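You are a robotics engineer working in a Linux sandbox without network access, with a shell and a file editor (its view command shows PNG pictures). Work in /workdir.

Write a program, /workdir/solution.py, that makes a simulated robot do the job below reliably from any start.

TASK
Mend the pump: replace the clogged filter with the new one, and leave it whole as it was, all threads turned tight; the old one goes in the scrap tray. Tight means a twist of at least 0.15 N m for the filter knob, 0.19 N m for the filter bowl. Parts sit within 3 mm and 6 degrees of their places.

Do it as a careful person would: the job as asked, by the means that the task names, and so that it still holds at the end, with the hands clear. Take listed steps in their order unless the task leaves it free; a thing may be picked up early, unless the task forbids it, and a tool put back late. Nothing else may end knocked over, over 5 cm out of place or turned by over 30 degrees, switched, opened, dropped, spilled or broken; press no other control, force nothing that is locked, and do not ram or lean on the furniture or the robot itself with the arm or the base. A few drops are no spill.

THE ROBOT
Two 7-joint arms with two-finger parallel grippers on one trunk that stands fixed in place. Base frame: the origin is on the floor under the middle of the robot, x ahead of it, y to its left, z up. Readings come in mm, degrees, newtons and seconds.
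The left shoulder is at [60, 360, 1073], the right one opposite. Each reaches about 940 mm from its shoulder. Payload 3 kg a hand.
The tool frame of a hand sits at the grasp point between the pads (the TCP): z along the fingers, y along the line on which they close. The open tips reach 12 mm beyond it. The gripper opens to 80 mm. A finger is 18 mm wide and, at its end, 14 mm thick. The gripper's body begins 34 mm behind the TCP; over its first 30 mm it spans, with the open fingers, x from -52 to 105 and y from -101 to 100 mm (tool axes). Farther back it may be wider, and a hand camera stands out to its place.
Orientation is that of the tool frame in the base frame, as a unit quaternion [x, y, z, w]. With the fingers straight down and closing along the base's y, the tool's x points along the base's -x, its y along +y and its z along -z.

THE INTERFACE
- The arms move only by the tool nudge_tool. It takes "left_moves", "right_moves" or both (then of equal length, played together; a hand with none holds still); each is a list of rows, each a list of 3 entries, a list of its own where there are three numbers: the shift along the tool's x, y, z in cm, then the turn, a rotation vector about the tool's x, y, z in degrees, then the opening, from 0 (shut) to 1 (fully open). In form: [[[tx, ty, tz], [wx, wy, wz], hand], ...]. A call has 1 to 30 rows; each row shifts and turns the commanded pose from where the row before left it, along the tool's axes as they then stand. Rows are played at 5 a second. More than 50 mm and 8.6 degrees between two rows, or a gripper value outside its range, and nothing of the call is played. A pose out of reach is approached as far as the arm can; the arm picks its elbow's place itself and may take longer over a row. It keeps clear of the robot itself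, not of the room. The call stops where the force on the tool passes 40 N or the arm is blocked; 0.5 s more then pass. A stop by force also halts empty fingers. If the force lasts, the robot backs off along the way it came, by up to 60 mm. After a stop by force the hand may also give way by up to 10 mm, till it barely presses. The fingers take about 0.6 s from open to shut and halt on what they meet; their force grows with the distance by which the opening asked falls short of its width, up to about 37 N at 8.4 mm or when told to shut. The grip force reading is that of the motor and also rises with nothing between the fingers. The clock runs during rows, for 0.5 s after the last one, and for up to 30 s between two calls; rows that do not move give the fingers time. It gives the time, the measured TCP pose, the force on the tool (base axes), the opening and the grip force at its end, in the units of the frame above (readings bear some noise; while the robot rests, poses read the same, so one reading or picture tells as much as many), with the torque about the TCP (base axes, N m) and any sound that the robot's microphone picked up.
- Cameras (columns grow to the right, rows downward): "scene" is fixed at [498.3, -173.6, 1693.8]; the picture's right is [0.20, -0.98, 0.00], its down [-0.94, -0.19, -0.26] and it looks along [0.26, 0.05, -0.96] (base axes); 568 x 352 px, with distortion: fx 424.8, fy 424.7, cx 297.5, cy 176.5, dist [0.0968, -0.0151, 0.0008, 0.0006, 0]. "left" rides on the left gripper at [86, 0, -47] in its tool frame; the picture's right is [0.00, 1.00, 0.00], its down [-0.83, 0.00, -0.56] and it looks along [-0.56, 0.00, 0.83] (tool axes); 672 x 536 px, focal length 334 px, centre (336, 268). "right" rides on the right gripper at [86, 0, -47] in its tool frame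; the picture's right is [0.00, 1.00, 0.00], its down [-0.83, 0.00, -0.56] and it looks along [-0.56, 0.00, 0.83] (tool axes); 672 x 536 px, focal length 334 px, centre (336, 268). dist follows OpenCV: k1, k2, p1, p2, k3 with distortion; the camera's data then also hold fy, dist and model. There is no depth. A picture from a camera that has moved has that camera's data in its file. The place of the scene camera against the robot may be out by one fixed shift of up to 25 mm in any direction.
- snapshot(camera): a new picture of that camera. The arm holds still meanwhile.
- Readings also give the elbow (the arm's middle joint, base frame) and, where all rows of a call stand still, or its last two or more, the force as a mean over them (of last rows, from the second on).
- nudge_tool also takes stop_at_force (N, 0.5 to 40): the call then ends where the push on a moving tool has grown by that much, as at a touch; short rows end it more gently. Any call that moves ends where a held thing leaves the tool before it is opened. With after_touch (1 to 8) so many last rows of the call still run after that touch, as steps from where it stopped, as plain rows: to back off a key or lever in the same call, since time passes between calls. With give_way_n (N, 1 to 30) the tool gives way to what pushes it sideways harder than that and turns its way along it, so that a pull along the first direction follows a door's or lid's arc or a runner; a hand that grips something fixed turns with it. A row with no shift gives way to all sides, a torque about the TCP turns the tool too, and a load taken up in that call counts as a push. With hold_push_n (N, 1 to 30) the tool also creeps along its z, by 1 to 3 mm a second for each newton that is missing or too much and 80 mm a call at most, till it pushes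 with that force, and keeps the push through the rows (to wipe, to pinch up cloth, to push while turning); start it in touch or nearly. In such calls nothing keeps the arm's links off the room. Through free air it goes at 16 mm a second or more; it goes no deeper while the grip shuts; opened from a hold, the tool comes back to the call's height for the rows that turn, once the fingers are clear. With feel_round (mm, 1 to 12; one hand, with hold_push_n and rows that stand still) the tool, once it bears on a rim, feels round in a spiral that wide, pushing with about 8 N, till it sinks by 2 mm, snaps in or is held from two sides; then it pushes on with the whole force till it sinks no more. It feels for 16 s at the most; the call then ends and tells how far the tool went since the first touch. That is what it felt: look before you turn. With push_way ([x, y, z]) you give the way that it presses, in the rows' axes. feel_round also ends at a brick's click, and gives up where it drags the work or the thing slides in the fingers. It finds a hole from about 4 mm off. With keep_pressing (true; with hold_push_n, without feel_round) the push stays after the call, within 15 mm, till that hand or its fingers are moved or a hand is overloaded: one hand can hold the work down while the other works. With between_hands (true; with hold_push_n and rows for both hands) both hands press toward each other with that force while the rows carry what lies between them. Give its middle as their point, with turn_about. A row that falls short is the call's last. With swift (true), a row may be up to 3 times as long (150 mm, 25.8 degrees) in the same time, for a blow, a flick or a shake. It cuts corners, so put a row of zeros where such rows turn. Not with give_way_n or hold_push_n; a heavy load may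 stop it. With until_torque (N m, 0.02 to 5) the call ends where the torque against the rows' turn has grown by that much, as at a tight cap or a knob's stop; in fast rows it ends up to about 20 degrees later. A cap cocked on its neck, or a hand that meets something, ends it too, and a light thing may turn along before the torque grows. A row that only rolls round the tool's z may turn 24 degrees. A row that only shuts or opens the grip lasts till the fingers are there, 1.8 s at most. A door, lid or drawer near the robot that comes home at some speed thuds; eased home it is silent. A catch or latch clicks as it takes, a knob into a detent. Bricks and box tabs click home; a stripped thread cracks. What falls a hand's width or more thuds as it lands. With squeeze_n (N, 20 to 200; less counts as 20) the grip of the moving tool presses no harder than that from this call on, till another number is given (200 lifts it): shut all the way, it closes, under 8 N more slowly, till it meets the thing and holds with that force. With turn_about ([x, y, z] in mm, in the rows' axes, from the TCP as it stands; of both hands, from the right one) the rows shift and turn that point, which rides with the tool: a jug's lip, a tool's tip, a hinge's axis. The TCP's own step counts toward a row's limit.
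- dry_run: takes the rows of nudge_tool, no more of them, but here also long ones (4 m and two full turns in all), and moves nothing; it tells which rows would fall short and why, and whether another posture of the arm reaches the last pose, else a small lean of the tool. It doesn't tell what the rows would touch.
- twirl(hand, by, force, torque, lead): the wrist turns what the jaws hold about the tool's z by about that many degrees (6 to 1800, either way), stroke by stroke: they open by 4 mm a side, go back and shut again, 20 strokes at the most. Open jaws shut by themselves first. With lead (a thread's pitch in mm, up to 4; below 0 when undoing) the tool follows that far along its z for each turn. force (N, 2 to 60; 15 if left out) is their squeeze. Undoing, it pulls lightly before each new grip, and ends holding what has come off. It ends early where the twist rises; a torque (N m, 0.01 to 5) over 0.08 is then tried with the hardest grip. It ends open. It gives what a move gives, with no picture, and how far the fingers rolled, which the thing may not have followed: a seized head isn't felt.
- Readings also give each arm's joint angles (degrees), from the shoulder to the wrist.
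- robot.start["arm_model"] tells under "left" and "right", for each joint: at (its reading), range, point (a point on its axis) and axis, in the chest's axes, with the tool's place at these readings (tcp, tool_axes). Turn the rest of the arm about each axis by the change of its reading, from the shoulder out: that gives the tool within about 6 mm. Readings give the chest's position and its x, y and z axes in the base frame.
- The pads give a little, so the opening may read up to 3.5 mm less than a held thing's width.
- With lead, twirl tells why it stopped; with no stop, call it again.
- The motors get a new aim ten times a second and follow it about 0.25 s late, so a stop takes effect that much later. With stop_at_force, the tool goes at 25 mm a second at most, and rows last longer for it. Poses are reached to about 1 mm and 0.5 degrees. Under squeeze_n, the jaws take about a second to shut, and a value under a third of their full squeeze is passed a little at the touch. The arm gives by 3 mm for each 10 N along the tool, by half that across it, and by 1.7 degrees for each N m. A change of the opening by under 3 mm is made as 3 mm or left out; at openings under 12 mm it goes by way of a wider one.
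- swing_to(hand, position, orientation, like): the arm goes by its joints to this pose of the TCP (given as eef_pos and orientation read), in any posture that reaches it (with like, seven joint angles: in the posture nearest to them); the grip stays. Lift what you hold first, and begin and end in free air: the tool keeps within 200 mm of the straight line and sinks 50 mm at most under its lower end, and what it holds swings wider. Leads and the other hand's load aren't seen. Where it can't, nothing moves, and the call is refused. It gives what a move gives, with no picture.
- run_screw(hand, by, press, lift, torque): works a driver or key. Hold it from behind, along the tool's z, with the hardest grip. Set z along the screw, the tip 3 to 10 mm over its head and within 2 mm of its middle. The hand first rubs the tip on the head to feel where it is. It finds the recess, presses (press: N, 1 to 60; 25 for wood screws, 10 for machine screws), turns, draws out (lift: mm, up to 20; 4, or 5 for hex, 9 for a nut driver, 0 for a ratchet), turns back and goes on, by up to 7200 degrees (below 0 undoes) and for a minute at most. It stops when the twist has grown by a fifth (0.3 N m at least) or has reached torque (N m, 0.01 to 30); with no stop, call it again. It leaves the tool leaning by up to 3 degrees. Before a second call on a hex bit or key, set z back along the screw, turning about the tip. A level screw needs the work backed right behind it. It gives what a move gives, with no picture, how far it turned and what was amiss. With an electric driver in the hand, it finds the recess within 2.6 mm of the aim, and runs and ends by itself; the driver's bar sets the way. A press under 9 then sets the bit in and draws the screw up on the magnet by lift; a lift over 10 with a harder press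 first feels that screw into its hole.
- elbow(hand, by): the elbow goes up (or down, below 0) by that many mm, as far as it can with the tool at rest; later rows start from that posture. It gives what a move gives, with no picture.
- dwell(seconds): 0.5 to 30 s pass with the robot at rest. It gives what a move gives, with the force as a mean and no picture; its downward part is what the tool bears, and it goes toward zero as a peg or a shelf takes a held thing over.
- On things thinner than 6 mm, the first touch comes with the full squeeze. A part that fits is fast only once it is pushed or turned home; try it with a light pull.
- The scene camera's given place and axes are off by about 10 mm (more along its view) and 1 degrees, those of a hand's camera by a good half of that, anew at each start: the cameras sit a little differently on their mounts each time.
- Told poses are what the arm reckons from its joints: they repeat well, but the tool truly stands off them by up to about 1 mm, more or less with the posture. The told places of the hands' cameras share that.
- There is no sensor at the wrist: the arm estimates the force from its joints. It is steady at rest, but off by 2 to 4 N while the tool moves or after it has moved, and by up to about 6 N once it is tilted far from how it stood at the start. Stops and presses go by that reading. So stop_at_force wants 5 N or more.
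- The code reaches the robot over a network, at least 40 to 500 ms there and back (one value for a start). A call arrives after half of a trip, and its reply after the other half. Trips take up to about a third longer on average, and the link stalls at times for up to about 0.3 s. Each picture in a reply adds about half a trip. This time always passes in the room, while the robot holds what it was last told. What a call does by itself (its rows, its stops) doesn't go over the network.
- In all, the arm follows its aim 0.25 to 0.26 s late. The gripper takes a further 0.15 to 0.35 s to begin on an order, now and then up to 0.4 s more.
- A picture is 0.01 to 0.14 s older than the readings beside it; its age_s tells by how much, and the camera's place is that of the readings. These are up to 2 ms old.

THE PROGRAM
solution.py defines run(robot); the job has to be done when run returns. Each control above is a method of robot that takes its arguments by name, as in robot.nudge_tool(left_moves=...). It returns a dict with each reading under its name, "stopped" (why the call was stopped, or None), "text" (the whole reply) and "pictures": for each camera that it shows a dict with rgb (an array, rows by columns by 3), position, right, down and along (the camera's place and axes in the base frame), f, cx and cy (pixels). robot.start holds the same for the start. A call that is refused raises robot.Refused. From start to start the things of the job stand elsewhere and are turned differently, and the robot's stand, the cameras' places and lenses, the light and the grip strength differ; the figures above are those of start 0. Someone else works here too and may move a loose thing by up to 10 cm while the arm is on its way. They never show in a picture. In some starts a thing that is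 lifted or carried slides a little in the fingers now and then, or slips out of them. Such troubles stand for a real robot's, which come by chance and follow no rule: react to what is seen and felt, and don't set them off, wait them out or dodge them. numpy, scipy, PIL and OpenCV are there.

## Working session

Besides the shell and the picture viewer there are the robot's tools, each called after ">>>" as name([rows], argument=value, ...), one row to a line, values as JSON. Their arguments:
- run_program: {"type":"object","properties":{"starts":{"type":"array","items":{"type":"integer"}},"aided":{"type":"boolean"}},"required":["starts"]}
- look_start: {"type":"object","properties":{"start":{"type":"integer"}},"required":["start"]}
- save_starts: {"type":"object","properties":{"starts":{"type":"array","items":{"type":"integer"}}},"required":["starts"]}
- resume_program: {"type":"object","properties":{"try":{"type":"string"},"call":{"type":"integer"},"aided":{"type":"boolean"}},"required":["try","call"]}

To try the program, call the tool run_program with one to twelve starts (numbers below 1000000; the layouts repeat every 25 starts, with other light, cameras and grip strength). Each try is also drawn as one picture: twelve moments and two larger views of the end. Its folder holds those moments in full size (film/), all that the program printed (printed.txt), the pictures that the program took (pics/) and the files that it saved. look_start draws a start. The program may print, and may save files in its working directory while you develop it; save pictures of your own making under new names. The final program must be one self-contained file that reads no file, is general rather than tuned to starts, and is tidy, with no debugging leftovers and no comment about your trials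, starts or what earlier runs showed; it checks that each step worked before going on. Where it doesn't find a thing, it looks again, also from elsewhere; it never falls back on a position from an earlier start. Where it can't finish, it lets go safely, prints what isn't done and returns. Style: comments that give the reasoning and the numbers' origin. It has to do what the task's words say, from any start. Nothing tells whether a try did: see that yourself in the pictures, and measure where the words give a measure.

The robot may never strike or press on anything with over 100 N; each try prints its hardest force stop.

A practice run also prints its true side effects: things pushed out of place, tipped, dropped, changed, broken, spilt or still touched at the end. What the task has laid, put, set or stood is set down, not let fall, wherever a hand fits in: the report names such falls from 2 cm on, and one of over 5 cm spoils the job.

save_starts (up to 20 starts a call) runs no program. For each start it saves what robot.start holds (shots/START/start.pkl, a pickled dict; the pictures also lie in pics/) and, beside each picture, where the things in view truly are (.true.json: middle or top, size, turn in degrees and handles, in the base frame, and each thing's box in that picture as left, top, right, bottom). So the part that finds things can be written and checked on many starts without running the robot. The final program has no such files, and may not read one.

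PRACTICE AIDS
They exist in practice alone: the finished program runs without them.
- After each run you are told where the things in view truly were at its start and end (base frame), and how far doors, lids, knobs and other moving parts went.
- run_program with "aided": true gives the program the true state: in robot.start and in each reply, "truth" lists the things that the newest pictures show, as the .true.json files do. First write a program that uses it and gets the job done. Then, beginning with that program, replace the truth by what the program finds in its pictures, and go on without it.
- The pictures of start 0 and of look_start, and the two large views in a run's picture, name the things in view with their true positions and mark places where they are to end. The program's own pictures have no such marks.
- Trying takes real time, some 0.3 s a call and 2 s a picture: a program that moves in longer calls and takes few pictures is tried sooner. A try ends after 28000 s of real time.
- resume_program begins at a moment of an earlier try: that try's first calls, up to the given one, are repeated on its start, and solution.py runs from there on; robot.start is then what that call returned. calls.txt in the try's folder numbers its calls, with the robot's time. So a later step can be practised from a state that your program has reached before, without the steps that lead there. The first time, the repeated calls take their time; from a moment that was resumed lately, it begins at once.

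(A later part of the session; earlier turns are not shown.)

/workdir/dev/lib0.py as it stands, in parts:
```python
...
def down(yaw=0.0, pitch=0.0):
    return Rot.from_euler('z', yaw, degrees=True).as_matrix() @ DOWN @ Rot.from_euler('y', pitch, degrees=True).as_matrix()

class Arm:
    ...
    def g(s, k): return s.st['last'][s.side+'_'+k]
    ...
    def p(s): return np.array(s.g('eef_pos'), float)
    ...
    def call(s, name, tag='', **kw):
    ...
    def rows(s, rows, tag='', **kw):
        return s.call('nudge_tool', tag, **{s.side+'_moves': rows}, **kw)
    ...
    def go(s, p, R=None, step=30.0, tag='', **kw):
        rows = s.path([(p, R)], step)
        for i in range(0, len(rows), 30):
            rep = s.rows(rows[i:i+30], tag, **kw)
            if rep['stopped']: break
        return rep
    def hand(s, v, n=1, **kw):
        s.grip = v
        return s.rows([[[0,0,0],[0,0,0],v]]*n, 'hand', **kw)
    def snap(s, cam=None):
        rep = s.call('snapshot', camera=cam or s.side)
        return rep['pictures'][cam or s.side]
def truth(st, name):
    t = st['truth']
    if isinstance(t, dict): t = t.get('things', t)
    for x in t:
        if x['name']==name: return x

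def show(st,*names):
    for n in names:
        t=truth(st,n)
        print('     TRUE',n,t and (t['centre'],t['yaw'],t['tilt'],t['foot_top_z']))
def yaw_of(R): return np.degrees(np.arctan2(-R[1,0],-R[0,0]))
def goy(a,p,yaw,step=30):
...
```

```bash
cd /workdir && head -24 $(ls -d runs/* | tail -1)/printed.txt | cut -c1-220
```

```text
[1] nudge_tool  t=336.5 p=[635.7, -163.6, 929.6] q=[0.0, 1.0, -0.001, -0.001] F=[-0.2, -1.1, -0.5] T=[-0.04, -0.07, -0.01] w=33.6 gf=18.4 q7=25.0 stop=None
[2] nudge_tool  t=339.3 p=[730.3, 51.1, 901.1] q=[-0.256, 0.951, 0.047, 0.166] F=[-1.2, -0.9, 0.5] T=[0.01, -0.07, 0.02] w=33.6 gf=18.6 q7=24.5 stop=None
[4] nudge_tool  t=341.4 p=[729.8, 50.8, 800.7] q=[-0.256, 0.95, 0.047, 0.171] F=[-0.7, -0.1, 0.2] T=[-0.03, 0.01, 0.01] w=33.6 gf=18.7 q7=27.3 stop=None
     TRUE clogged filter ([733.0, 53.0, 789.0], -86.0, 20, [763.0, 816.0])
[6] nudge_tool  t=344.6 p=[729.9, 50.1, 779.5] q=[-0.256, 0.951, 0.047, 0.17] F=[0.9, -0.4, 0.7] T=[0.05, 0.07, -0.03] w=33.6 gf=18.2 q7=28.2 stop=stopped in row 10 (right hand): the force on the tool change
     TRUE clogged filter ([733.0, 52.0, 769.0], -86.0, 20, [742.0, 795.0])
[8] nudge_tool hand t=346.2 p=[729.9, 50.2, 779.5] q=[-0.256, 0.951, 0.047, 0.17] F=[0.9, -0.2, 0.3] T=[0.06, 0.06, -0.03] w=51.4 gf=0.1 q7=28.2 stop=None
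     TRUE clogged filter ([740.0, 56.0, 764.0], -89.0, 0, [744.0, 784.0])
[10] nudge_tool  t=348.2 p=[730.0, 50.6, 879.0] q=[-0.256, 0.951, 0.047, 0.17] F=[0.1, -0.5, -1.4] T=[0.01, -0.05, -0.01] w=51.4 gf=0.0 q7=25.3 stop=None
     TRUE clogged filter ([740.0, 56.0, 764.0], -89.0, 0, [744.0, 784.0])
[12] nudge_tool  t=350.6 p=[699.8, 0.1, 960.4] q=[-0.001, 1.0, 0.0, -0.001] F=[0.7, 0.1, -0.1] T=[0.07, 0.03, 0.02] w=51.4 gf=0.0 q7=43.8 stop=None
[13] nudge_tool  t=353.9 p=[769.0, -366.7, 961.6] q=[0.003, 1.0, 0.0, -0.001] F=[-0.3, 1.8, -0.4] T=[-0.11, -0.01, -0.03] w=51.4 gf=0.0 q7=13.7 stop=None
[14] nudge_tool  t=355.7 p=[770.3, -367.7, 820.5] q=[-0.003, 1.0, 0.0, 0.003] F=[0.4, 0.1, 0.1] T=[-0.03, -0.04, -0.11] w=63.7 gf=0.1 q7=16.2 stop=None
[16] nudge_tool  t=357.9 p=[770.2, -366.8, 775.8] q=[0.003, 1.0, 0.0, -0.003] F=[-0.4, -0.7, 1.7] T=[0.12, -0.19, 0.01] w=63.7 gf=0.0 q7=17.0 stop=None
[18] nudge_tool hand t=360.9 p=[770.0, -366.9, 775.8] q=[0.003, 1.0, 0.0, -0.003] F=[-0.5, -0.8, 1.6] T=[0.11, -0.2, 0.0] w=32.5 gf=18.7 q7=17.0 stop=None
     TRUE filter ([770.0, -367.0, 764.0], -110.0, 0, [744.0, 784.0])
[20] nudge_tool  t=363.4 p=[768.9, -367.2, 929.5] q=[-0.003, 1.0, -0.001, 0.002] F=[-0.4, 0.0, -0.8] T=[-0.01, -0.02, -0.02] w=32.5 gf=18.6 q7=13.9 stop=None
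     TRUE filter ([769.0, -367.0, 918.0], -109.0, 0, [898.0, 938.0])
[22] nudge_tool  t=366.2 p=[707.6, -163.0, 929.8] q=[0.002, 1.0, 0.0, -0.003] F=[1.3, 0.1, -0.5] T=[-0.1, 0.03, -0.04] w=32.5 gf=18.4 q7=33.0 stop=None
     TRUE filter ([707.0, -162.0, 918.0], -110.0, 0, [898.0, 938.0])
[24] nudge_tool  t=368.2 p=[705.4, -163.1, 905.1] q=[0.003, 1.0, 0.002, 0.002] F=[-0.6, -0.2, 0.7] T=[0.02, -0.1, -0.04] w=32.5 gf=18.8 q7=34.4 stop=None
     TRUE filter ([706.0, -163.0, 894.0], -110.0, 1, [873.0, 914.0])
[26] nudge_tool  t=374.1 p=[706.5, -163.1, 845.6] q=[0.0, 1.0, -0.002, 0.003] F=[-1.0, -1.0, 1.0] T=[0.2, -0.06, -0.07] w=32.5 gf=17.9 q7=35.8 stop=stopped in row 23 (right hand): the force on the tool change
     TRUE filter ([706.0, -163.0, 834.0], -109.0, 0, [814.0, 854.0])
```

```bash
cd /workdir && tail -1 runs/007_start0/calls.txt; cat > dev/e6.py <<'EOF'
def run(robot):
    st={'last':robot.start,'truth':robot.start['truth']}
    a=Arm(robot,'right',st); a.grip=0.0
    for i in range(6):
        r=a.call('twirl',hand='right',by=1800,force=15,lead=1.0,torque=0.22)
        a.snap(); show(st,'filter knob','vacuum therapy pump')
        if r['stopped']: break
    a.hand(0.0,squeeze_n=200)
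    for i in range(8):
        a.rows([[[0,0,0],[0,0,3],0.0]]*1+[[[0,0,0],[0,0,0],0.0]]*3)
        a.snap(); show(st,'filter knob','vacuum therapy pump')
EOF
cat dev/lib0.py dev/e6.py > solution.py
```

```text
126 399.6 s snapshot
```

>>> resume_program(try="007_start0", call=126, aided=true)

```text
start 0: the program ran to its end; ended at 574 s after 23 calls; force stops 0; side effects: vf knob is still touched; picture: runs/008_start0/film.png
truly, at the start (base frame, mm): vacuum therapy pump middle [723.0, -132.0, 802.0], turned -118.0 degrees; filter middle [770.0, -367.0, 764.0], turned -110.0 degrees; filter knob middle [706.0, -163.0, 861.0], turned -118.0 degrees; filter bowl middle [706.0, -163.0, 844.0], turned -118.0 degrees; clogged filter middle [706.0, -163.0, 834.0], turned -118.0 degrees; scrap top [759.0, 73.0, 744.0], turned -87.0 degrees; scrap tray middle [759.0, 73.0, 754.0], turned -87.0 degrees
truly, at the end (base frame, mm): vacuum therapy pump middle [723.0, -132.0, 802.0], turned -118.0 degrees; filter middle [706.0, -163.0, 834.0], turned -109.0 degrees; filter knob middle [706.0, -163.0, 861.0], turned 38.0 degrees; filter bowl middle [600.0, -393.0, 777.0], turned 59.0 degrees; clogged filter middle [740.0, 56.0, 764.0], turned -89.0 degrees; scrap top [759.0, 73.0, 744.0], turned -87.0 degrees; spares tray middle [832.0, -358.0, 746.0], turned -110.0 degrees; scrap tray middle [759.0, 73.0, 754.0], turned -87.0 degrees; leaflet middle [1069.0, -177.0, 873.0], turned -90.0 degrees
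=36.8 q7=64.1 stop=None
[8] nudge_tool  t=559.6 p=[705.6, -163.7, 869.0] q=[0.443, 0.896, -0.002, 0.001] F=[0.2, -0.5, -0.7] T=[0.24, -0.44, 0.12] w=25.9 gf=37.1 q7=66.6 stop=None
     TRUE filter knob ([706.0, -163.0, 861.0], 55.0, 0, [854.0, 869.0])
     TRUE vacuum therapy pump ([723.0, -132.0, 802.0], -118.0, 0, [740.0, 864.0])
[10] nudge_tool  t=561.6 p=[705.6, -163.7, 869.0] q=[0.466, 0.885, -0.002, 0.001] F=[0.8, -1.4, -0.5] T=[0.37, -0.43, 0.08] w=25.9 gf=37.6 q7=69.3 stop=None
     TRUE filter knob ([706.0, -163.0, 861.0], 53.0, 0, [854.0, 869.0])
     TRUE vacuum therapy pump ([723.0, -132.0, 802.0], -118.0, 0, [740.0, 864.0])
[12] nudge_tool  t=563.6 p=[705.6, -163.7, 869.0] q=[0.489, 0.872, -0.002, 0.001] F=[-1.0, -1.9, 0.9] T=[0.12, 0.08, 0.03] w=25.9 gf=37.2 q7=72.0 stop=None
     TRUE filter knob ([706.0, -163.0, 861.0], 50.0, 0, [854.0, 869.0])
     TRUE vacuum therapy pump ([723.0, -132.0, 802.0], -118.0, 0, [740.0, 864.0])
[14] nudge_tool  t=565.6 p=[705.5, -163.7, 868.9] q=[0.51, 0.86, -0.002, 0.001] F=[1.5, -1.1, -0.2] T=[0.09, 0.09, 0.18] w=26.2 gf=36.7 q7=74.5 stop=None
     TRUE filter knob ([706.0, -163.0, 861.0], 48.0, 0, [854.0, 869.0])
     TRUE vacuum therapy pump ([723.0, -132.0, 802.0], -118.0, 0, [740.0, 864.0])
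[16] nudge_tool  t=567.6 p=[705.5, -163.7, 868.9] q=[0.534, 0.846, -0.002, 0.001] F=[0.4, -0.7, 0.8] T=[0.22, 0.1, 0.19] w=26.2 gf=37.1 q7=77.4 stop=None
     TRUE filter knob ([706.0, -163.0, 861.0], 45.0, 0, [854.0, 869.0])
     TRUE vacuum therapy pump ([723.0, -132.0, 802.0], -118.0, 0, [740.0, 864.0])
[18] nudge_tool  t=569.6 p=[705.5, -163.6, 868.9] q=[0.554, 0.832, -0.002, 0.001] F=[-0.7, -1.9, 1.3] T=[0.19, 0.02, 0.26] w=26.2 gf=37.0 q7=80.0 stop=None
     TRUE filter knob ([706.0, -163.0, 861.0], 43.0, 0, [854.0, 869.0])
     TRUE vacuum therapy pump ([723.0, -132.0, 802.0], -118.0, 0, [740.0, 864.0])
[20] nudge_tool  t=571.7 p=[705.5, -163.6, 868.9] q=[0.574, 0.819, -0.002, 0.001] F=[1.9, -1.4, 0.3] T=[0.29, 0.04, 0.34] w=26.2 gf=37.2 q7=82.5 stop=None
     TRUE filter knob ([706.0, -163.0, 861.0], 41.0, 0, [854.0, 869.0])
     TRUE vacuum therapy pump ([723.0, -132.0, 802.0], -118.0, 0, [740.0, 864.0])
[22] nudge_tool  t=573.7 p=[705.5, -163.6, 868.9] q=[0.596, 0.803, -0.002, 0.001] F=[-1.6, -2.1, 1.8] T=[0.21, 0.12, 0.36] w=26.2 gf=37.0 q7=85.4 stop=None
     TRUE filter knob ([706.0, -163.0, 861.0], 38.0, 0, [854.0, 869.0])
     TRUE vacuum therapy pump ([723.0, -132.0, 802.0], -118.0, 0, [740.0, 864.0])
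```

```bash
cd /workdir && head -24 $(ls -d runs/* | tail -1)/printed.txt | cut -c1-260
```

```text
[1] twirl  t=464.5 p=[705.9, -163.3, 870.4] q=[0.771, 0.637, 0.004, 0.004] F=[-1.1, 0.1, 0.2] T=[-0.01, -0.09, -0.12] w=42.3 gf=0.1 q7=112.6 stop=None
       fingers rolled: 1090.0 | strokes: 7
     TRUE filter knob ([706.0, -163.0, 864.0], 56.0, 0, [857.0, 872.0])
     TRUE vacuum therapy pump ([723.0, -132.0, 802.0], -118.0, 0, [740.0, 864.0])
[3] twirl  t=528.2 p=[705.6, -163.2, 868.7] q=[0.776, 0.631, -0.001, 0.001] F=[0.5, -0.7, 0.2] T=[0.08, -0.04, -0.01] w=43.0 gf=0.0 q7=111.4 stop=None
       fingers rolled: 900.0 | strokes: 6
     TRUE filter knob ([706.0, -163.0, 862.0], -128.0, 0, [854.0, 869.0])
     TRUE vacuum therapy pump ([723.0, -132.0, 802.0], -118.0, 0, [740.0, 864.0])
[5] twirl  t=555.7 p=[705.7, -163.6, 869.0] q=[0.421, 0.907, -0.002, 0.001] F=[-0.5, -0.2, 0.3] T=[0.04, -0.25, -0.16] w=42.3 gf=0.1 q7=64.0 stop=the twist at the wrist rose to the torque asked for
       fingers rolled: 142.0 | strokes: 3 | stopped: the twist at the wrist rose to the torque asked for
     TRUE filter knob ([706.0, -163.0, 861.0], 58.0, 0, [854.0, 869.0])
     TRUE vacuum therapy pump ([723.0, -132.0, 802.0], -118.0, 0, [740.0, 864.0])
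[7] nudge_tool hand t=558.0 p=[705.6, -163.7, 869.0] q=[0.421, 0.907, -0.002, 0.001] F=[-1.2, -0.6, 0.4] T=[0.01, -0.32, -0.25] w=25.9 gf=36.8 q7=64.1 stop=None
[8] nudge_tool  t=559.6 p=[705.6, -163.7, 869.0] q=[0.443, 0.896, -0.002, 0.001] F=[0.2, -0.5, -0.7] T=[0.24, -0.44, 0.12] w=25.9 gf=37.1 q7=66.6 stop=None
     TRUE filter knob ([706.0, -163.0, 861.0], 55.0, 0, [854.0, 869.0])
     TRUE vacuum therapy pump ([723.0, -132.0, 802.0], -118.0, 0, [740.0, 864.0])
[10] nudge_tool  t=561.6 p=[705.6, -163.7, 869.0] q=[0.466, 0.885, -0.002, 0.001] F=[0.8, -1.4, -0.5] T=[0.37, -0.43, 0.08] w=25.9 gf=37.6 q7=69.3 stop=None
     TRUE filter knob ([706.0, -163.0, 861.0], 53.0, 0, [854.0, 869.0])
     TRUE vacuum therapy pump ([723.0, -132.0, 802.0], -118.0, 0, [740.0, 864.0])
[12] nudge_tool  t=563.6 p=[705.6, -163.7, 869.0] q=[0.489, 0.872, -0.002, 0.001] F=[-1.0, -1.9, 0.9] T=[0.12, 0.08, 0.03] w=25.9 gf=37.2 q7=72.0 stop=None
     TRUE filter knob ([706.0, -163.0, 861.0], 50.0, 0, [854.0, 869.0])
     TRUE vacuum therapy pump ([723.0, -132.0, 802.0], -118.0, 0, [740.0, 864.0])
[14] nudge_tool  t=565.6 p=[705.5, -163.7, 868.9] q=[0.51, 0.86, -0.002, 0.001] F=[1.5, -1.1, -0.2] T=[0.09, 0.09, 0.18] w=26.2 gf=36.7 q7=74.5 stop=None
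     TRUE filter knob ([706.0, -163.0, 861.0], 48.0, 0, [854.0, 869.0])
```

```bash
cd /workdir && tail -1 runs/008_start0/calls.txt; cat > dev/e7.py <<'EOF'
def run(robot):
    st={'last':robot.start,'truth':robot.start['truth']}
    a=Arm(robot,'right',st); a.grip=0.0
    import io,contextlib
    def step(d,g=0.0):
        with contextlib.redirect_stdout(io.StringIO()):
            r=a.rows([[[0,0,0],[0,0,d],g]]*1+[[[0,0,0],[0,0,0],g]]*3)
            a.snap()
        k=truth(st,'filter knob'); p=truth(st,'vacuum therapy pump')
        print(d,'yaw %.2f'%yaw_of(a.R),a.g('torque'),a.g('wrist_force'),a.g('width'),'knob',k['yaw'],k['centre'][2],'pump',p['yaw'],[ (x,r[x]) for x in r if 'sound' in x or 'heard' in x], r['stopped'])
        return r
    r=step(0); print([l for l in r['text'].split('\n') if not l.startswith('left')])
    for i in range(3): step(0)
    for i in range(3): step(0,0.5)
    r=a.rows([[[0,0,0],[0,0,-20],0.5]]*4)
    for i in range(6): step(3,0.5)
    step(0);step(0)
    for i in range(24): step(3)
EOF
cat dev/lib0.py dev/e7.py > solution.py
```

```text
149 574.0 s snapshot
```

>>> resume_program(try="008_start0", call=149, aided=true)

```text
start 0: the program ran to its end; ended at 655 s after 79 calls; force stops 0; side effects: vf knob is still touched; picture: runs/009_start0/film.png
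truly, at the start (base frame, mm): vacuum therapy pump middle [723.0, -132.0, 802.0], turned -118.0 degrees; filter middle [770.0, -367.0, 764.0], turned -110.0 degrees; filter knob middle [706.0, -163.0, 861.0], turned -118.0 degrees; filter bowl middle [706.0, -163.0, 844.0], turned -118.0 degrees; clogged filter middle [706.0, -163.0, 834.0], turned -118.0 degrees; scrap top [759.0, 73.0, 744.0], turned -87.0 degrees; scrap tray middle [759.0, 73.0, 754.0], turned -87.0 degrees
truly, at the end (base frame, mm): vacuum therapy pump middle [723.0, -132.0, 802.0], turned -118.0 degrees; filter middle [706.0, -163.0, 834.0], turned -109.0 degrees; filter knob middle [706.0, -163.0, 861.0], turned 34.0 degrees; filter bowl middle [600.0, -393.0, 777.0], turned 59.0 degrees; clogged filter middle [740.0, 56.0, 764.0], turned -89.0 degrees; scrap top [759.0, 73.0, 744.0], turned -87.0 degrees; spares tray middle [832.0, -358.0, 746.0], turned -110.0 degrees; scrap tray middle [759.0, 73.0, 754.0], turned -87.0 degrees; leaflet middle [1069.0, -177.0, 873.0], turned -90.0 degrees
 pump -118.0 [] None
3 yaw -11.82 [0.19, -0.17, 0.1] [-0.9, -2.4, 0.8] 40.2 knob 37.0 861.0 pump -118.0 [] None
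0 yaw -11.71 [0.0, -0.05, 0.17] [-1.2, -2.3, 1.6] 26.9 knob 37.0 861.0 pump -118.0 [] None
0 yaw -11.71 [0.42, -0.27, 0.07] [-1.3, -3.1, 1.2] 26.9 knob 37.0 861.0 pump -118.0 [] None
3 yaw -14.48 [-0.05, -0.08, 0.32] [-0.1, -1.9, 1.6] 26.9 knob 37.0 861.0 pump -118.0 [] None
3 yaw -17.72 [0.13, -0.15, -0.01] [-1.0, -2.4, 1.1] 26.9 knob 37.0 861.0 pump -118.0 [] None
3 yaw -20.51 [-0.01, -0.21, -0.05] [-1.9, -1.6, 1.3] 26.9 knob 37.0 861.0 pump -118.0 [] None
3 yaw -23.65 [0.13, -0.09, 0.09] [-0.5, -0.7, 0.7] 26.9 knob 37.0 861.0 pump -118.0 [] None
3 yaw -26.93 [-0.12, 0.04, 0.09] [-0.3, 0.2, 0.8] 26.6 knob 37.0 861.0 pump -118.0 [] None
3 yaw -29.66 [-0.25, 0.05, -0.25] [-0.7, 0.1, 2.0] 26.2 knob 37.0 861.0 pump -118.0 [] None
3 yaw -32.74 [0.01, -0.04, 0.04] [0.1, -0.7, 0.4] 26.2 knob 37.0 861.0 pump -118.0 [] None
3 yaw -35.64 [0.21, -0.24, 0.19] [-2.5, -1.2, 0.2] 25.9 knob 37.0 861.0 pump -118.0 [] None
3 yaw -38.07 [-0.07, 0.16, 0.32] [-2.8, -1.7, 1.5] 26.2 knob 37.0 861.0 pump -118.0 [] None
3 yaw -41.33 [0.16, -0.13, 0.43] [0.3, -0.7, 0.5] 26.2 knob 36.0 861.0 pump -118.0 [] None
3 yaw -44.31 [-0.19, 0.25, 0.27] [-1.7, -0.3, 1.5] 26.6 knob 36.0 861.0 pump -118.0 [] None
3 yaw -47.18 [-0.04, 0.14, 0.26] [-2.0, -0.1, 1.8] 26.9 knob 36.0 861.0 pump -118.0 [] None
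3 yaw -50.31 [0.0, 0.17, 0.31] [0.7, -0.7, 0.1] 26.9 knob 36.0 861.0 pump -118.0 [] None
3 yaw -53.39 [0.21, -0.31, 0.29] [0.3, -0.6, 0.0] 26.9 knob 36.0 861.0 pump -118.0 [] None
3 yaw -56.46 [-0.03, 0.05, 0.1] [-1.6, 0.2, 1.1] 26.9 knob 35.0 861.0 pump -118.0 [] None
3 yaw -59.75 [0.18, -0.2, -0.03] [-2.6, -1.3, 0.9] 26.9 knob 35.0 861.0 pump -118.0 [] None
3 yaw -63.09 [0.03, -0.18, -0.11] [-1.9, -1.2, 0.4] 26.6 knob 35.0 861.0 pump -118.0 [] None
3 yaw -65.76 [0.28, -0.4, 0.06] [-1.7, -0.6, -0.5] 26.6 knob 35.0 861.0 pump -118.0 [] None
3 yaw -69.06 [0.19, -0.27, 0.0] [-0.9, -0.3, -0.1] 26.2 knob 36.0 861.0 pump -118.0 [] None
3 yaw -71.45 [-0.14, 0.19, 0.21] [-0.3, -0.2, 0.3] 25.9 knob 36.0 861.0 pump -118.0 [] None
3 yaw -74.47 [0.0, -0.42, 0.37] [-0.8, -1.0, -0.1] 25.9 knob 35.0 861.0 pump -118.0 [] None
3 yaw -77.02 [-0.03, -0.42, 0.46] [-0.9, -0.7, 0.1] 26.2 knob 35.0 861.0 pump -118.0 [] None
3 yaw -80.34 [0.08, -0.52, 0.36] [-1.0, -1.1, 0.7] 26.6 knob 35.0 861.0 pump -118.0 [] None
3 yaw -83.35 [0.06, -0.29, 0.37] [-0.2, -1.0, 0.5] 26.6 knob 34.0 861.0 pump -118.0 [] None
```

```bash
cd /workdir && head -14 $(ls -d runs/* | tail -1)/printed.txt | cut -c1-600
```

```text
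0 yaw -73.49 [0.23, -0.46, 0.18] [-0.7, -2.3, 0.3] 26.2 knob 38.0 861.0 pump -118.0 [] None
['clock: 575.7', 'right_eef_pos: [705.5, -163.4, 869.0]', 'right_orientation: [0.598, 0.801, -0.002, 0.001]', 'right_wrist_force: [-0.7, -2.3, 0.3]', 'right_mean force: [-0.25, -2.13, 0.76]', 'right_torque: [0.23, -0.46, 0.18]', 'right_width: 26.2', 'right_grasp_force: 37.0', 'right_joint angles: [26.0, 36.4, -10.3, 97.6, 8.1, 46.9, 85.7]', 'right_elbow: [294.0, -261.9, 1278.9]', "right joints allow a turn about the tool's z of: [50.0, -330.0]", 'chest position: [-0.2, 0.3, 1073.0]', 'chest axes: [[1.0, 0.0, 0.0], [0.0, 1.0, 0.0], [0.0, 0.0, 1.0]]']
0 yaw -73.58 [0.25, -0.1, 0.14] [-1.3, -2.4, 1.2] 26.2 knob 38.0 861.0 pump -118.0 [] None
0 yaw -73.58 [0.21, 0.21, 0.2] [0.2, -2.1, 0.7] 26.2 knob 38.0 861.0 pump -118.0 [] None
0 yaw -73.58 [0.22, 0.24, 0.1] [0.9, -2.1, 0.2] 26.2 knob 37.0 861.0 pump -118.0 [] None
0 yaw -73.74 [0.25, -0.1, -0.08] [-0.1, -2.0, 0.0] 40.2 knob 37.0 861.0 pump -118.0 [] None
0 yaw -73.74 [0.26, -0.09, -0.07] [-0.1, -2.2, -0.1] 40.2 knob 37.0 861.0 pump -118.0 [] None
0 yaw -73.74 [0.24, -0.09, -0.07] [-0.1, -1.9, 0.0] 40.2 knob 37.0 861.0 pump -118.0 [] None
[15] nudge_tool  t=590.2 p=[705.3, -163.1, 869.5] q=[-0.057, 0.998, -0.003, -0.001] F=[0.8, -0.7, 0.0] T=[0.03, 0.09, 0.03] w=40.2 gf=0.1 q7=12.8 stop=None
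3 yaw 3.09 [0.04, 0.02, -0.05] [0.3, 0.1, 0.1] 40.2 knob 37.0 861.0 pump -118.0 [] None
3 yaw 0.34 [-0.02, -0.05, -0.02] [-0.3, 0.0, 0.2] 40.2 knob 37.0 861.0 pump -118.0 [] None
3 yaw -2.75 [0.0, 0.02, 0.06] [0.0, -0.5, 0.4] 40.2 knob 37.0 861.0 pump -118.0 [] None
3 yaw -5.96 [0.09, -0.08, 0.03] [-0.1, -1.3, 0.1] 40.2 knob 37.0 861.0 pump -118.0 [] None
3 yaw -8.60 [0.08, -0.08, 0.03] [-0.4, -1.6, 0.5] 40.2 knob 37.0 861.0 pump -118.0 [] None
```

```bash
cd /workdir && tail -1 runs/009_start0/calls.txt; cat > dev/e8.py <<'EOF'
def run(robot):
    st={'last':robot.start,'truth':robot.start['truth']}
    a=Arm(robot,'right',st); a.grip=0.0
    import io,contextlib
    def step(d,g=0.0):
        with contextlib.redirect_stdout(io.StringIO()):
            r=a.rows([[[0,0,0],[0,0,d],g]]*1+[[[0,0,0],[0,0,0],g]]*2)
            a.snap()
        k=truth(st,'filter bowl'); p=truth(st,'vacuum therapy pump')
        print(d,'yaw %.2f'%yaw_of(a.R),a.g('torque'),a.g('width'),'bowl',k['yaw'],k['centre'][2],'pump',p['yaw'],[ (x,r[x]) for x in r if 'sound' in x or 'heard' in x], r['stopped'])
        return r
    a.hand(1.0)
    a.go(a.p+[0,0,80])
    goy(a,[600,-393,950],0); a.snap()
    a.go([600,-393,850],down()); a.snap()
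    a.go([600,-393,796],down(),step=10); a.hand(0.0); a.snap()
    a.go([600,-393,960],down()); a.snap()
    a.go([706,-163,960],down()); a.snap()
    a.go([706,-163,930],down(),step=10); a.snap(); show(st,'filter bowl')
    a.go([706,-163,885],down(),step=10); a.snap(); show(st,'filter bowl')
    a.go([706,-163,860],down(),step=2,stop_at_force=7); a.snap(); show(st,'filter bowl')
    for i in range(3):
        r=a.call('twirl',hand='right',by=1800,force=20,lead=3.0,torque=0.3)
        a.snap(); show(st,'filter bowl','vacuum therapy pump')
        if r['stopped']: break
    a.rows([[[0,0,0],[0,0,-20],0.9]]*3)
    step(0);step(0)
    for i in range(16): step(3)
EOF
cat dev/lib0.py dev/e8.py > solution.py
```

```text
228 654.8 s snapshot
```

>>> resume_program(try="009_start0", call=228, aided=true)

```text
start 0: the program ran to its end; ended at 776 s after 58 calls; force stops 0; side effects: vf bowl is still touched; picture: runs/010_start0/film.png
truly, at the start (base frame, mm): vacuum therapy pump middle [723.0, -132.0, 802.0], turned -118.0 degrees; filter middle [770.0, -367.0, 764.0], turned -110.0 degrees; filter knob middle [706.0, -163.0, 861.0], turned -118.0 degrees; filter bowl middle [706.0, -163.0, 844.0], turned -118.0 degrees; clogged filter middle [706.0, -163.0, 834.0], turned -118.0 degrees; scrap top [759.0, 73.0, 744.0], turned -87.0 degrees; scrap tray middle [759.0, 73.0, 754.0], turned -87.0 degrees
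truly, at the end (base frame, mm): vacuum therapy pump middle [737.0, -149.0, 802.0], turned -156.0 degrees; filter middle [705.0, -163.0, 834.0], turned -147.0 degrees; filter knob middle [704.0, -164.0, 861.0], turned -3.0 degrees; filter bowl middle [704.0, -164.0, 844.0], turned 20.0 degrees; clogged filter middle [740.0, 56.0, 764.0], turned -89.0 degrees; scrap top [759.0, 73.0, 744.0], turned -87.0 degrees; spares tray middle [832.0, -358.0, 746.0], turned -110.0 degrees; scrap tray middle [759.0, 73.0, 754.0], turned -87.0 degrees; leaflet middle [1069.0, -177.0, 873.0], turned -90.0 degrees
lter bowl ([705.0, -163.0, 912.0], 58.0, 1, [874.0, 950.0])
[16] nudge_tool  t=677.5 p=[706.2, -163.5, 885.2] q=[-0.003, 1.0, 0.0, -0.002] F=[-0.4, -0.4, 1.2] T=[0.1, -0.12, 0.05] w=54.2 gf=37.1 q7=15.9 stop=None
     TRUE filter bowl ([705.0, -163.0, 867.0], 59.0, 1, [829.0, 905.0])
[18] nudge_tool  t=680.8 p=[705.9, -163.6, 867.9] q=[0.002, 1.0, 0.001, 0.001] F=[0.0, -0.4, 2.2] T=[0.13, 0.0, 0.06] w=54.2 gf=36.9 q7=15.5 stop=stopped in row 10 (right hand): the force on the tool change
     TRUE filter bowl ([705.0, -164.0, 850.0], 58.0, 0, [812.0, 887.0])
[20] twirl  t=741.3 p=[704.2, -163.5, 862.8] q=[-0.476, 0.88, -0.001, 0.002] F=[-0.4, -1.1, -0.7] T=[0.17, 0.04, -0.12] w=68.6 gf=0.0 q7=-34.1 stop=the twist at the wrist rose to the torque asked for
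       fingers rolled: 694.0 | strokes: 7 | stopped: the twist at the wrist rose to the torque asked for
     TRUE filter bowl ([704.0, -164.0, 844.0], 64.0, 0, [806.0, 881.0])
     TRUE vacuum therapy pump ([722.0, -132.0, 802.0], -119.0, 0, [740.0, 864.0])
[22] nudge_tool  t=743.1 p=[704.5, -164.0, 863.1] q=[0.852, -0.523, 0.001, -0.002] F=[0.6, -0.4, 0.4] T=[-0.04, 0.03, -0.07] w=72.4 gf=0.1 q7=-88.7 stop=None
0 yaw 116.81 [0.07, -0.02, -0.03] 54.6 bowl 64.0 844.0 pump -119.0 [] None
0 yaw 116.81 [0.07, 0.0, -0.03] 54.6 bowl 64.0 844.0 pump -119.0 [] None
3 yaw 114.24 [0.05, -0.01, 0.25] 54.6 bowl 62.0 844.0 pump -119.0 [] None
3 yaw 111.35 [0.08, -0.15, 0.36] 54.6 bowl 59.0 844.0 pump -119.0 [] None
3 yaw 109.06 [0.13, -0.21, 0.67] 54.6 bowl 56.0 844.0 pump -119.0 [] None
3 yaw 106.42 [0.17, -0.22, 0.87] 54.6 bowl 54.0 844.0 pump -122.0 [] None
3 yaw 103.23 [0.1, -0.26, 0.79] 54.6 bowl 51.0 844.0 pump -124.0 [] None
3 yaw 100.23 [0.24, -0.25, 0.8] 54.6 bowl 48.0 844.0 pump -127.0 [] None
3 yaw 97.13 [0.06, -0.3, 0.71] 54.6 bowl 45.0 844.0 pump -130.0 [] None
3 yaw 93.89 [-0.02, -0.28, 0.54] 54.6 bowl 42.0 844.0 pump -133.0 [] None
3 yaw 91.13 [-0.03, -0.07, 0.8] 54.6 bowl 40.0 844.0 pump -136.0 [] None
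3 yaw 88.38 [-0.03, -0.2, 0.8] 54.6 bowl 37.0 844.0 pump -139.0 [] None
3 yaw 85.38 [0.07, -0.24, 0.86] 54.6 bowl 34.0 844.0 pump -141.0 [] None
3 yaw 82.13 [-0.01, -0.14, 0.74] 54.6 bowl 31.0 844.0 pump -144.0 [] None
3 yaw 78.30 [-0.25, 0.14, 0.35] 54.6 bowl 28.0 844.0 pump -148.0 [] None
3 yaw 76.03 [0.02, 0.11, 0.69] 54.6 bowl 26.0 844.0 pump -150.0 [] None
3 yaw 72.91 [-0.03, 0.04, 0.62] 54.9 bowl 23.0 844.0 pump -153.0 [] None
3 yaw 69.80 [0.19, -0.04, 0.53] 54.9 bowl 20.0 844.0 pump -156.0 [] None
```

```bash
cd /workdir && head -22 $(ls -d runs/* | tail -1)/printed.txt | tail -14| cut -c1-250
```

```text
[14] nudge_tool  t=675.3 p=[705.3, -163.2, 930.0] q=[0.002, 1.0, 0.0, -0.002] F=[-0.3, -0.5, 0.8] T=[0.05, -0.09, 0.02] w=54.2 gf=36.7 q7=16.5 stop=None
     TRUE filter bowl ([705.0, -163.0, 912.0], 58.0, 1, [874.0, 950.0])
[16] nudge_tool  t=677.5 p=[706.2, -163.5, 885.2] q=[-0.003, 1.0, 0.0, -0.002] F=[-0.4, -0.4, 1.2] T=[0.1, -0.12, 0.05] w=54.2 gf=37.1 q7=15.9 stop=None
     TRUE filter bowl ([705.0, -163.0, 867.0], 59.0, 1, [829.0, 905.0])
[18] nudge_tool  t=680.8 p=[705.9, -163.6, 867.9] q=[0.002, 1.0, 0.001, 0.001] F=[0.0, -0.4, 2.2] T=[0.13, 0.0, 0.06] w=54.2 gf=36.9 q7=15.5 stop=stopped in row 10 (right hand): the force on the tool change
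     TRUE filter bowl ([705.0, -164.0, 850.0], 58.0, 0, [812.0, 887.0])
[20] twirl  t=741.3 p=[704.2, -163.5, 862.8] q=[-0.476, 0.88, -0.001, 0.002] F=[-0.4, -1.1, -0.7] T=[0.17, 0.04, -0.12] w=68.6 gf=0.0 q7=-34.1 stop=the twist at the wrist rose to the torque asked for
       fingers rolled: 694.0 | strokes: 7 | stopped: the twist at the wrist rose to the torque asked for
     TRUE filter bowl ([704.0, -164.0, 844.0], 64.0, 0, [806.0, 881.0])
     TRUE vacuum therapy pump ([722.0, -132.0, 802.0], -119.0, 0, [740.0, 864.0])
[22] nudge_tool  t=743.1 p=[704.5, -164.0, 863.1] q=[0.852, -0.523, 0.001, -0.002] F=[0.6, -0.4, 0.4] T=[-0.04, 0.03, -0.07] w=72.4 gf=0.1 q7=-88.7 stop=None
0 yaw 116.81 [0.07, -0.02, -0.03] 54.6 bowl 64.0 844.0 pump -119.0 [] None
0 yaw 116.81 [0.07, 0.0, -0.03] 54.6 bowl 64.0 844.0 pump -119.0 [] None
3 yaw 114.24 [0.05, -0.01, 0.25] 54.6 bowl 62.0 844.0 pump -119.0 [] None
```

```bash
cd /workdir && cat > dev/log_tail.py <<'EOF'


# ---- development harness ----
import pickle as _pickle
class _Logged:
    def __init__(self, robot):
        self._r = robot; self.start = robot.start; self.Refused = robot.Refused
        self.log = [('start', {}, self._strip(robot.start))]
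    @staticmethod
    def _strip(rep):
        out = {k: v for k, v in rep.items() if k != 'pictures'}
        out['pictures'] = {c: {k: v for k, v in p.items() if k != 'rgb'} for c, p in rep.get('pictures', {}).items()}
        return out
    def __getattr__(self, name):
        def call(**kw):
            rep = getattr(self._r, name)(**kw)
            import sys
            f = sys._getframe(1); names = []
            while f is not None and f.f_code.co_name not in ('run',):
                names.append(f.f_code.co_name); f = f.f_back
            kw = dict(kw); kw['_where'] = '<'.join(names); kw['_tag'] = globals().get('TAG')
            self.log.append((name, kw, self._strip(rep)))
            return rep
        return call
_run = run
def run(robot):
    w = _Logged(robot)
    try:
        _run(w)
    finally:
        _pickle.dump(w.log, open('log.pkl', 'wb'))
EOF
cat > dev/a1.py <<'EOF'
import numpy as np, cv2
from scipy.spatial.transform import Rotation as Rot
DOWN = np.diag([-1.0, 1.0, -1.0])
SH=np.array([60,-360,1073.])
TAG=None
def rz(a): return Rot.from_euler('z',a,degrees=True).as_matrix()
def ori(yaw,lean=(0,0)): return Rot.from_rotvec([lean[0],lean[1],0],degrees=True).as_matrix()@rz(yaw)@DOWN
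class Stop(Exception): pass
class Arm:
    def __init__(s, robot, side, st):
        s.r, s.side, s.st, s.grip = robot, side, st, 1.0
    def g(s, k): return s.st['last'][s.side+'_'+k]
    @property
    def p(s): return np.array(s.g('eef_pos'), float)
    @property
    def R(s): return Rot.from_quat(s.g('orientation')).as_matrix()
    def yl(s):
        R=s.R; ax=np.cross([0,0,-1],R[:,2]); n=np.linalg.norm(ax)
        lean=ax/max(n,1e-9)*np.degrees(np.arcsin(min(n,1)))
        M=Rot.from_rotvec(-lean,degrees=True).as_matrix()@R@DOWN
        y=np.degrees(np.arctan2(M[1,0],M[0,0])); ref=20-s.g('joint angles')[6]
        return y+360*np.round((ref-y)/360), lean[:2]
    def call(s, name, **kw):
        rep = getattr(s.r, name)(**kw)
        if s.side+'_eef_pos' in rep: s.st['last'] = rep
        for t in rep.get('truth') or []:
            if 'centre' not in t: continue
            o=s.st['truth'].get(t['name'])
            if o and t['name']!=s.st.get('work') and (np.linalg.norm(np.subtract(o['centre'],t['centre']))>3):
                print('MOVED',TAG,t['name'],o['centre'],o['yaw'],'->',t['centre'],t['yaw'],t['tilt'])
            s.st['truth'][t['name']]=t
        extra=[l for l in rep['text'].split('\n') if not l.startswith(('left_','right_','clock','chest','taken')) and 'joints allow' not in l and 'changed by as much' not in l]
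        if extra: print('  ',TAG,name,rep.get('clock'),s.p, ' | '.join(extra)[:200])
        if rep['stopped'] and 'left the tool' in rep['stopped']: s.st['lost']=True
        return rep
    def rows(s, rows, **kw):
        for i in range(0,len(rows),30):
            rep=s.call('nudge_tool', **{s.side+'_moves': rows[i:i+30]}, **kw)
            if rep['stopped']: break
        return rep
    def go(s, p1, yaw=None, lean=(0,0), step=35.0, **kw):
        p,R=s.p,s.R; y0,l0=s.yl(); p1=np.array(p1,float); yaw=y0 if yaw is None else yaw; lean=np.array(lean,float)
        d=np.linalg.norm(p1-p)
        if d<3 and np.linalg.norm(lean-l0)<1 and abs(yaw-y0)>20:
            n=int(np.ceil(abs(yaw-y0)/20)); return s.rows([[[0,0,0],[0,0,float(-(yaw-y0)/n)],s.grip]]*n)
        n=max(1,int(np.ceil(max(d/step,np.hypot(yaw-y0,np.linalg.norm(lean-l0))/8))))
        rows=[]
        for i in range(1,n+1):
            R1=ori(y0+(yaw-y0)*i/n,l0+(lean-l0)*i/n)
            rows.append([(R.T@(p1-p)/n/10).tolist(),Rot.from_matrix(R.T@R1).as_rotvec(degrees=True).tolist(),s.grip]); R=R1
        rep=s.rows(rows,**kw)
        if s.st.get('lost'): raise Stop('lost')
        return rep
    def hand(s, v, **kw):
        s.grip = v
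        return s.rows([[[0,0,0],[0,0,0],v]], **kw)
    def snap(s, tag, cam=None):
        global TAG; TAG=tag
        s.call('snapshot', camera=cam or s.side)
def run(robot):
    st={'last':robot.start,'truth':{t['name']:t for t in robot.start['truth']}}
    a=Arm(robot,'right',st); L=Arm(robot,'left',st)
    try: job(a,L,st)
    except Stop as e:
        print('STOP',TAG,e,a.p); st['lost']=False; st['work']=None
        a.call('dwell',seconds=2); a.snap('lost'); a.grip=1.0
        a.go([a.p[0],a.p[1],980]); a.go([600,-190,1050],0); a.snap('lost survey'); a.snap('lost scene','scene')
        a.go([560,-450,1050],0); a.snap('lost survey2')
        print({k:(v['centre'],v['tilt']) for k,v in st['truth'].items() if 'centre' in v})
def job(a,L,st):
    T=lambda n: np.array(st['truth'][n]['centre'])
    def inhand(tag,n):
        a.snap(tag); t=st['truth'][n]; print('   inhand',tag,np.round(a.R.T@(T(n)-a.p),1),'tilt',t['tilt'],'w',a.g('width'))
    def hover(n,z,yaw=0,tag=''):
        for i in range(3):
            c=T(n); a.go([c[0],c[1],z],yaw); a.snap('hover '+n+tag)
            if np.linalg.norm(T(n)[:2]-a.p[:2])<4: break
        return T(n)
    def unscrew(n,lead):
        st['work']=n
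        for i in range(6):
            r=a.call('twirl',hand='right',by=-1800,force=20,lead=-lead)
            if r['stopped']: break
        if 'come off' not in str(r['stopped']): raise Stop('not off')
        a.grip=0.0
    def park(n,xy,zc,zdown,op):
        inhand('off '+n,n)
        a.go([*a.p[:2],zc],step=15); inhand('lifted '+n,n)
        a.go([*a.p[:2],zc],0)
        a.go([*xy,zc],0); inhand('carried '+n,n)
        a.go([*xy,zdown+15],0); a.go([*xy,zdown+12],0); inhand('low '+n,n)
        a.go([*xy,zdown-15],0,step=4,stop_at_force=7); a.hand(op); a.snap('set '+n); st['work']=None
        a.go([*xy,zdown+70]); a.snap('parked '+n); a.go([*xy,940])
    L.go([430,380,1100],0)
    a.go([600,-190,1050],0); a.snap('survey'); a.snap('survey scene','scene')
    a.go([560,-450,1050],0); a.snap('survey2')
    b=hover('filter bowl',930)
    for y in (-70,90,180): a.go(a.p,y); a.snap('ring bowl')
    b=T('filter bowl'); a.go([b[0],b[1],930],0) ; a.go([b[0],b[1],866],0,step=12); a.snap('at bowl'); print('at bowl',a.p-b,a.yl())
    unscrew('filter bowl',3); park('filter bowl',(570,-420),945,800,1.0)
    b=hover('filter knob',910)
    for y in (-70,90,180): a.go(a.p,y); a.snap('ring knob')
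    a.grip=0.6; b=T('filter knob'); a.go([b[0],b[1],900],180) ; a.go([b[0],b[1],866],180,step=12); a.snap('at knob')
    unscrew('filter knob',1); park('filter knob',(570,-570),905,754,0.7)
    b=hover('clogged filter',900); st['work']='clogged filter'
    a.go([b[0],b[1],844],0,step=12); a.hand(0.0); inhand('grip old','clogged filter')
    a.go([b[0],b[1],915],0,step=12); inhand('lifted old','clogged filter')
    s=T('scrap tray'); d=s[:2]-SH[:2]; r=np.linalg.norm(d); u=d/r; xy=s[:2]-u*30
    ang=np.clip((r-30-760)/3.5,0,32); lean=np.array([u[1],-u[0]])*ang; yaw=np.degrees(np.arctan2(u[1],u[0]))
    a.go([*(xy-u*20),900],yaw,lean); inhand('carried old','clogged filter'); print('scrap',r,ang,a.p,a.yl())
    a.go([*xy,800],yaw,lean); a.go([*xy,765],yaw,lean,step=4,stop_at_force=7); a.hand(0.6); a.snap('set old'); st['work']=None
    a.go([*(xy-u*30),900],yaw,lean); a.snap('scrapped'); print('old',T('clogged filter')-T('scrap tray'),st['truth']['clogged filter']['tilt'])
    a.grip=0.85; a.go([650,-150,960],0); a.snap('survey3')
    f=T('filter'); a.go([f[0]-40,f[1],930],0); a.snap('above filter')
    f=hover('filter',830); st['work']='filter'
    a.go([f[0],f[1],f[2]+10],0,step=12); a.hand(0.0); inhand('grip new','filter')
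    a.go([f[0],f[1],915],0,step=20); inhand('lifted new','filter')
    a.go([b[0],b[1],915],0); a.go([b[0],b[1],903],0); inhand('carried new','filter')
    a.go([b[0],b[1],835],0,step=4,stop_at_force=8); a.hand(0.7); a.snap('set new'); st['work']=None
    a.go([b[0],b[1],910],0); a.snap('new on'); print('new',T('filter')-b)
    a.go([600,-560,930],0); a.snap('above knob')
    k=hover('filter knob',800); st['work']='filter knob'
    a.go([k[0],k[1],754],0,step=12); a.hand(0.0); inhand('grip knob','filter knob')
    a.go([k[0],k[1],900],0,step=20); inhand('lifted knob','filter knob')
    a.go([b[0],b[1],900],0); a.go([b[0],b[1],884],0); inhand('carried knob','filter knob')
    a.go([b[0],b[1],860],0,step=3,stop_at_force=7); a.hand(0.7); a.snap('set knob'); print('knob',T('filter knob')-b); st['work']=None
    a.go([b[0],b[1],930],0); a.grip=1.0
    a.go([560,-420,950],0); a.snap('above bowl')
    k=hover('filter bowl',860); st['work']='filter bowl'
    a.go([k[0],k[1],800],0,step=12); a.hand(0.0); inhand('grip bowl','filter bowl')
    a.go([k[0],k[1],950],0,step=20); inhand('lifted bowl','filter bowl')
    a.go([b[0],b[1],950],0); a.go([b[0],b[1],943],0); inhand('carried bowl','filter bowl')
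    a.go([b[0],b[1],890],0,step=10); inhand('low bowl','filter bowl')
    a.go([b[0],b[1],860],0,step=3,stop_at_force=7); a.hand(1.0); a.snap('set bowl'); print('bowl',T('filter bowl')-b)
    a.go([b[0],b[1],930],0); a.snap('end')
EOF
cat dev/a1.py dev/log_tail.py > solution.py
```

```text
(no output)
```

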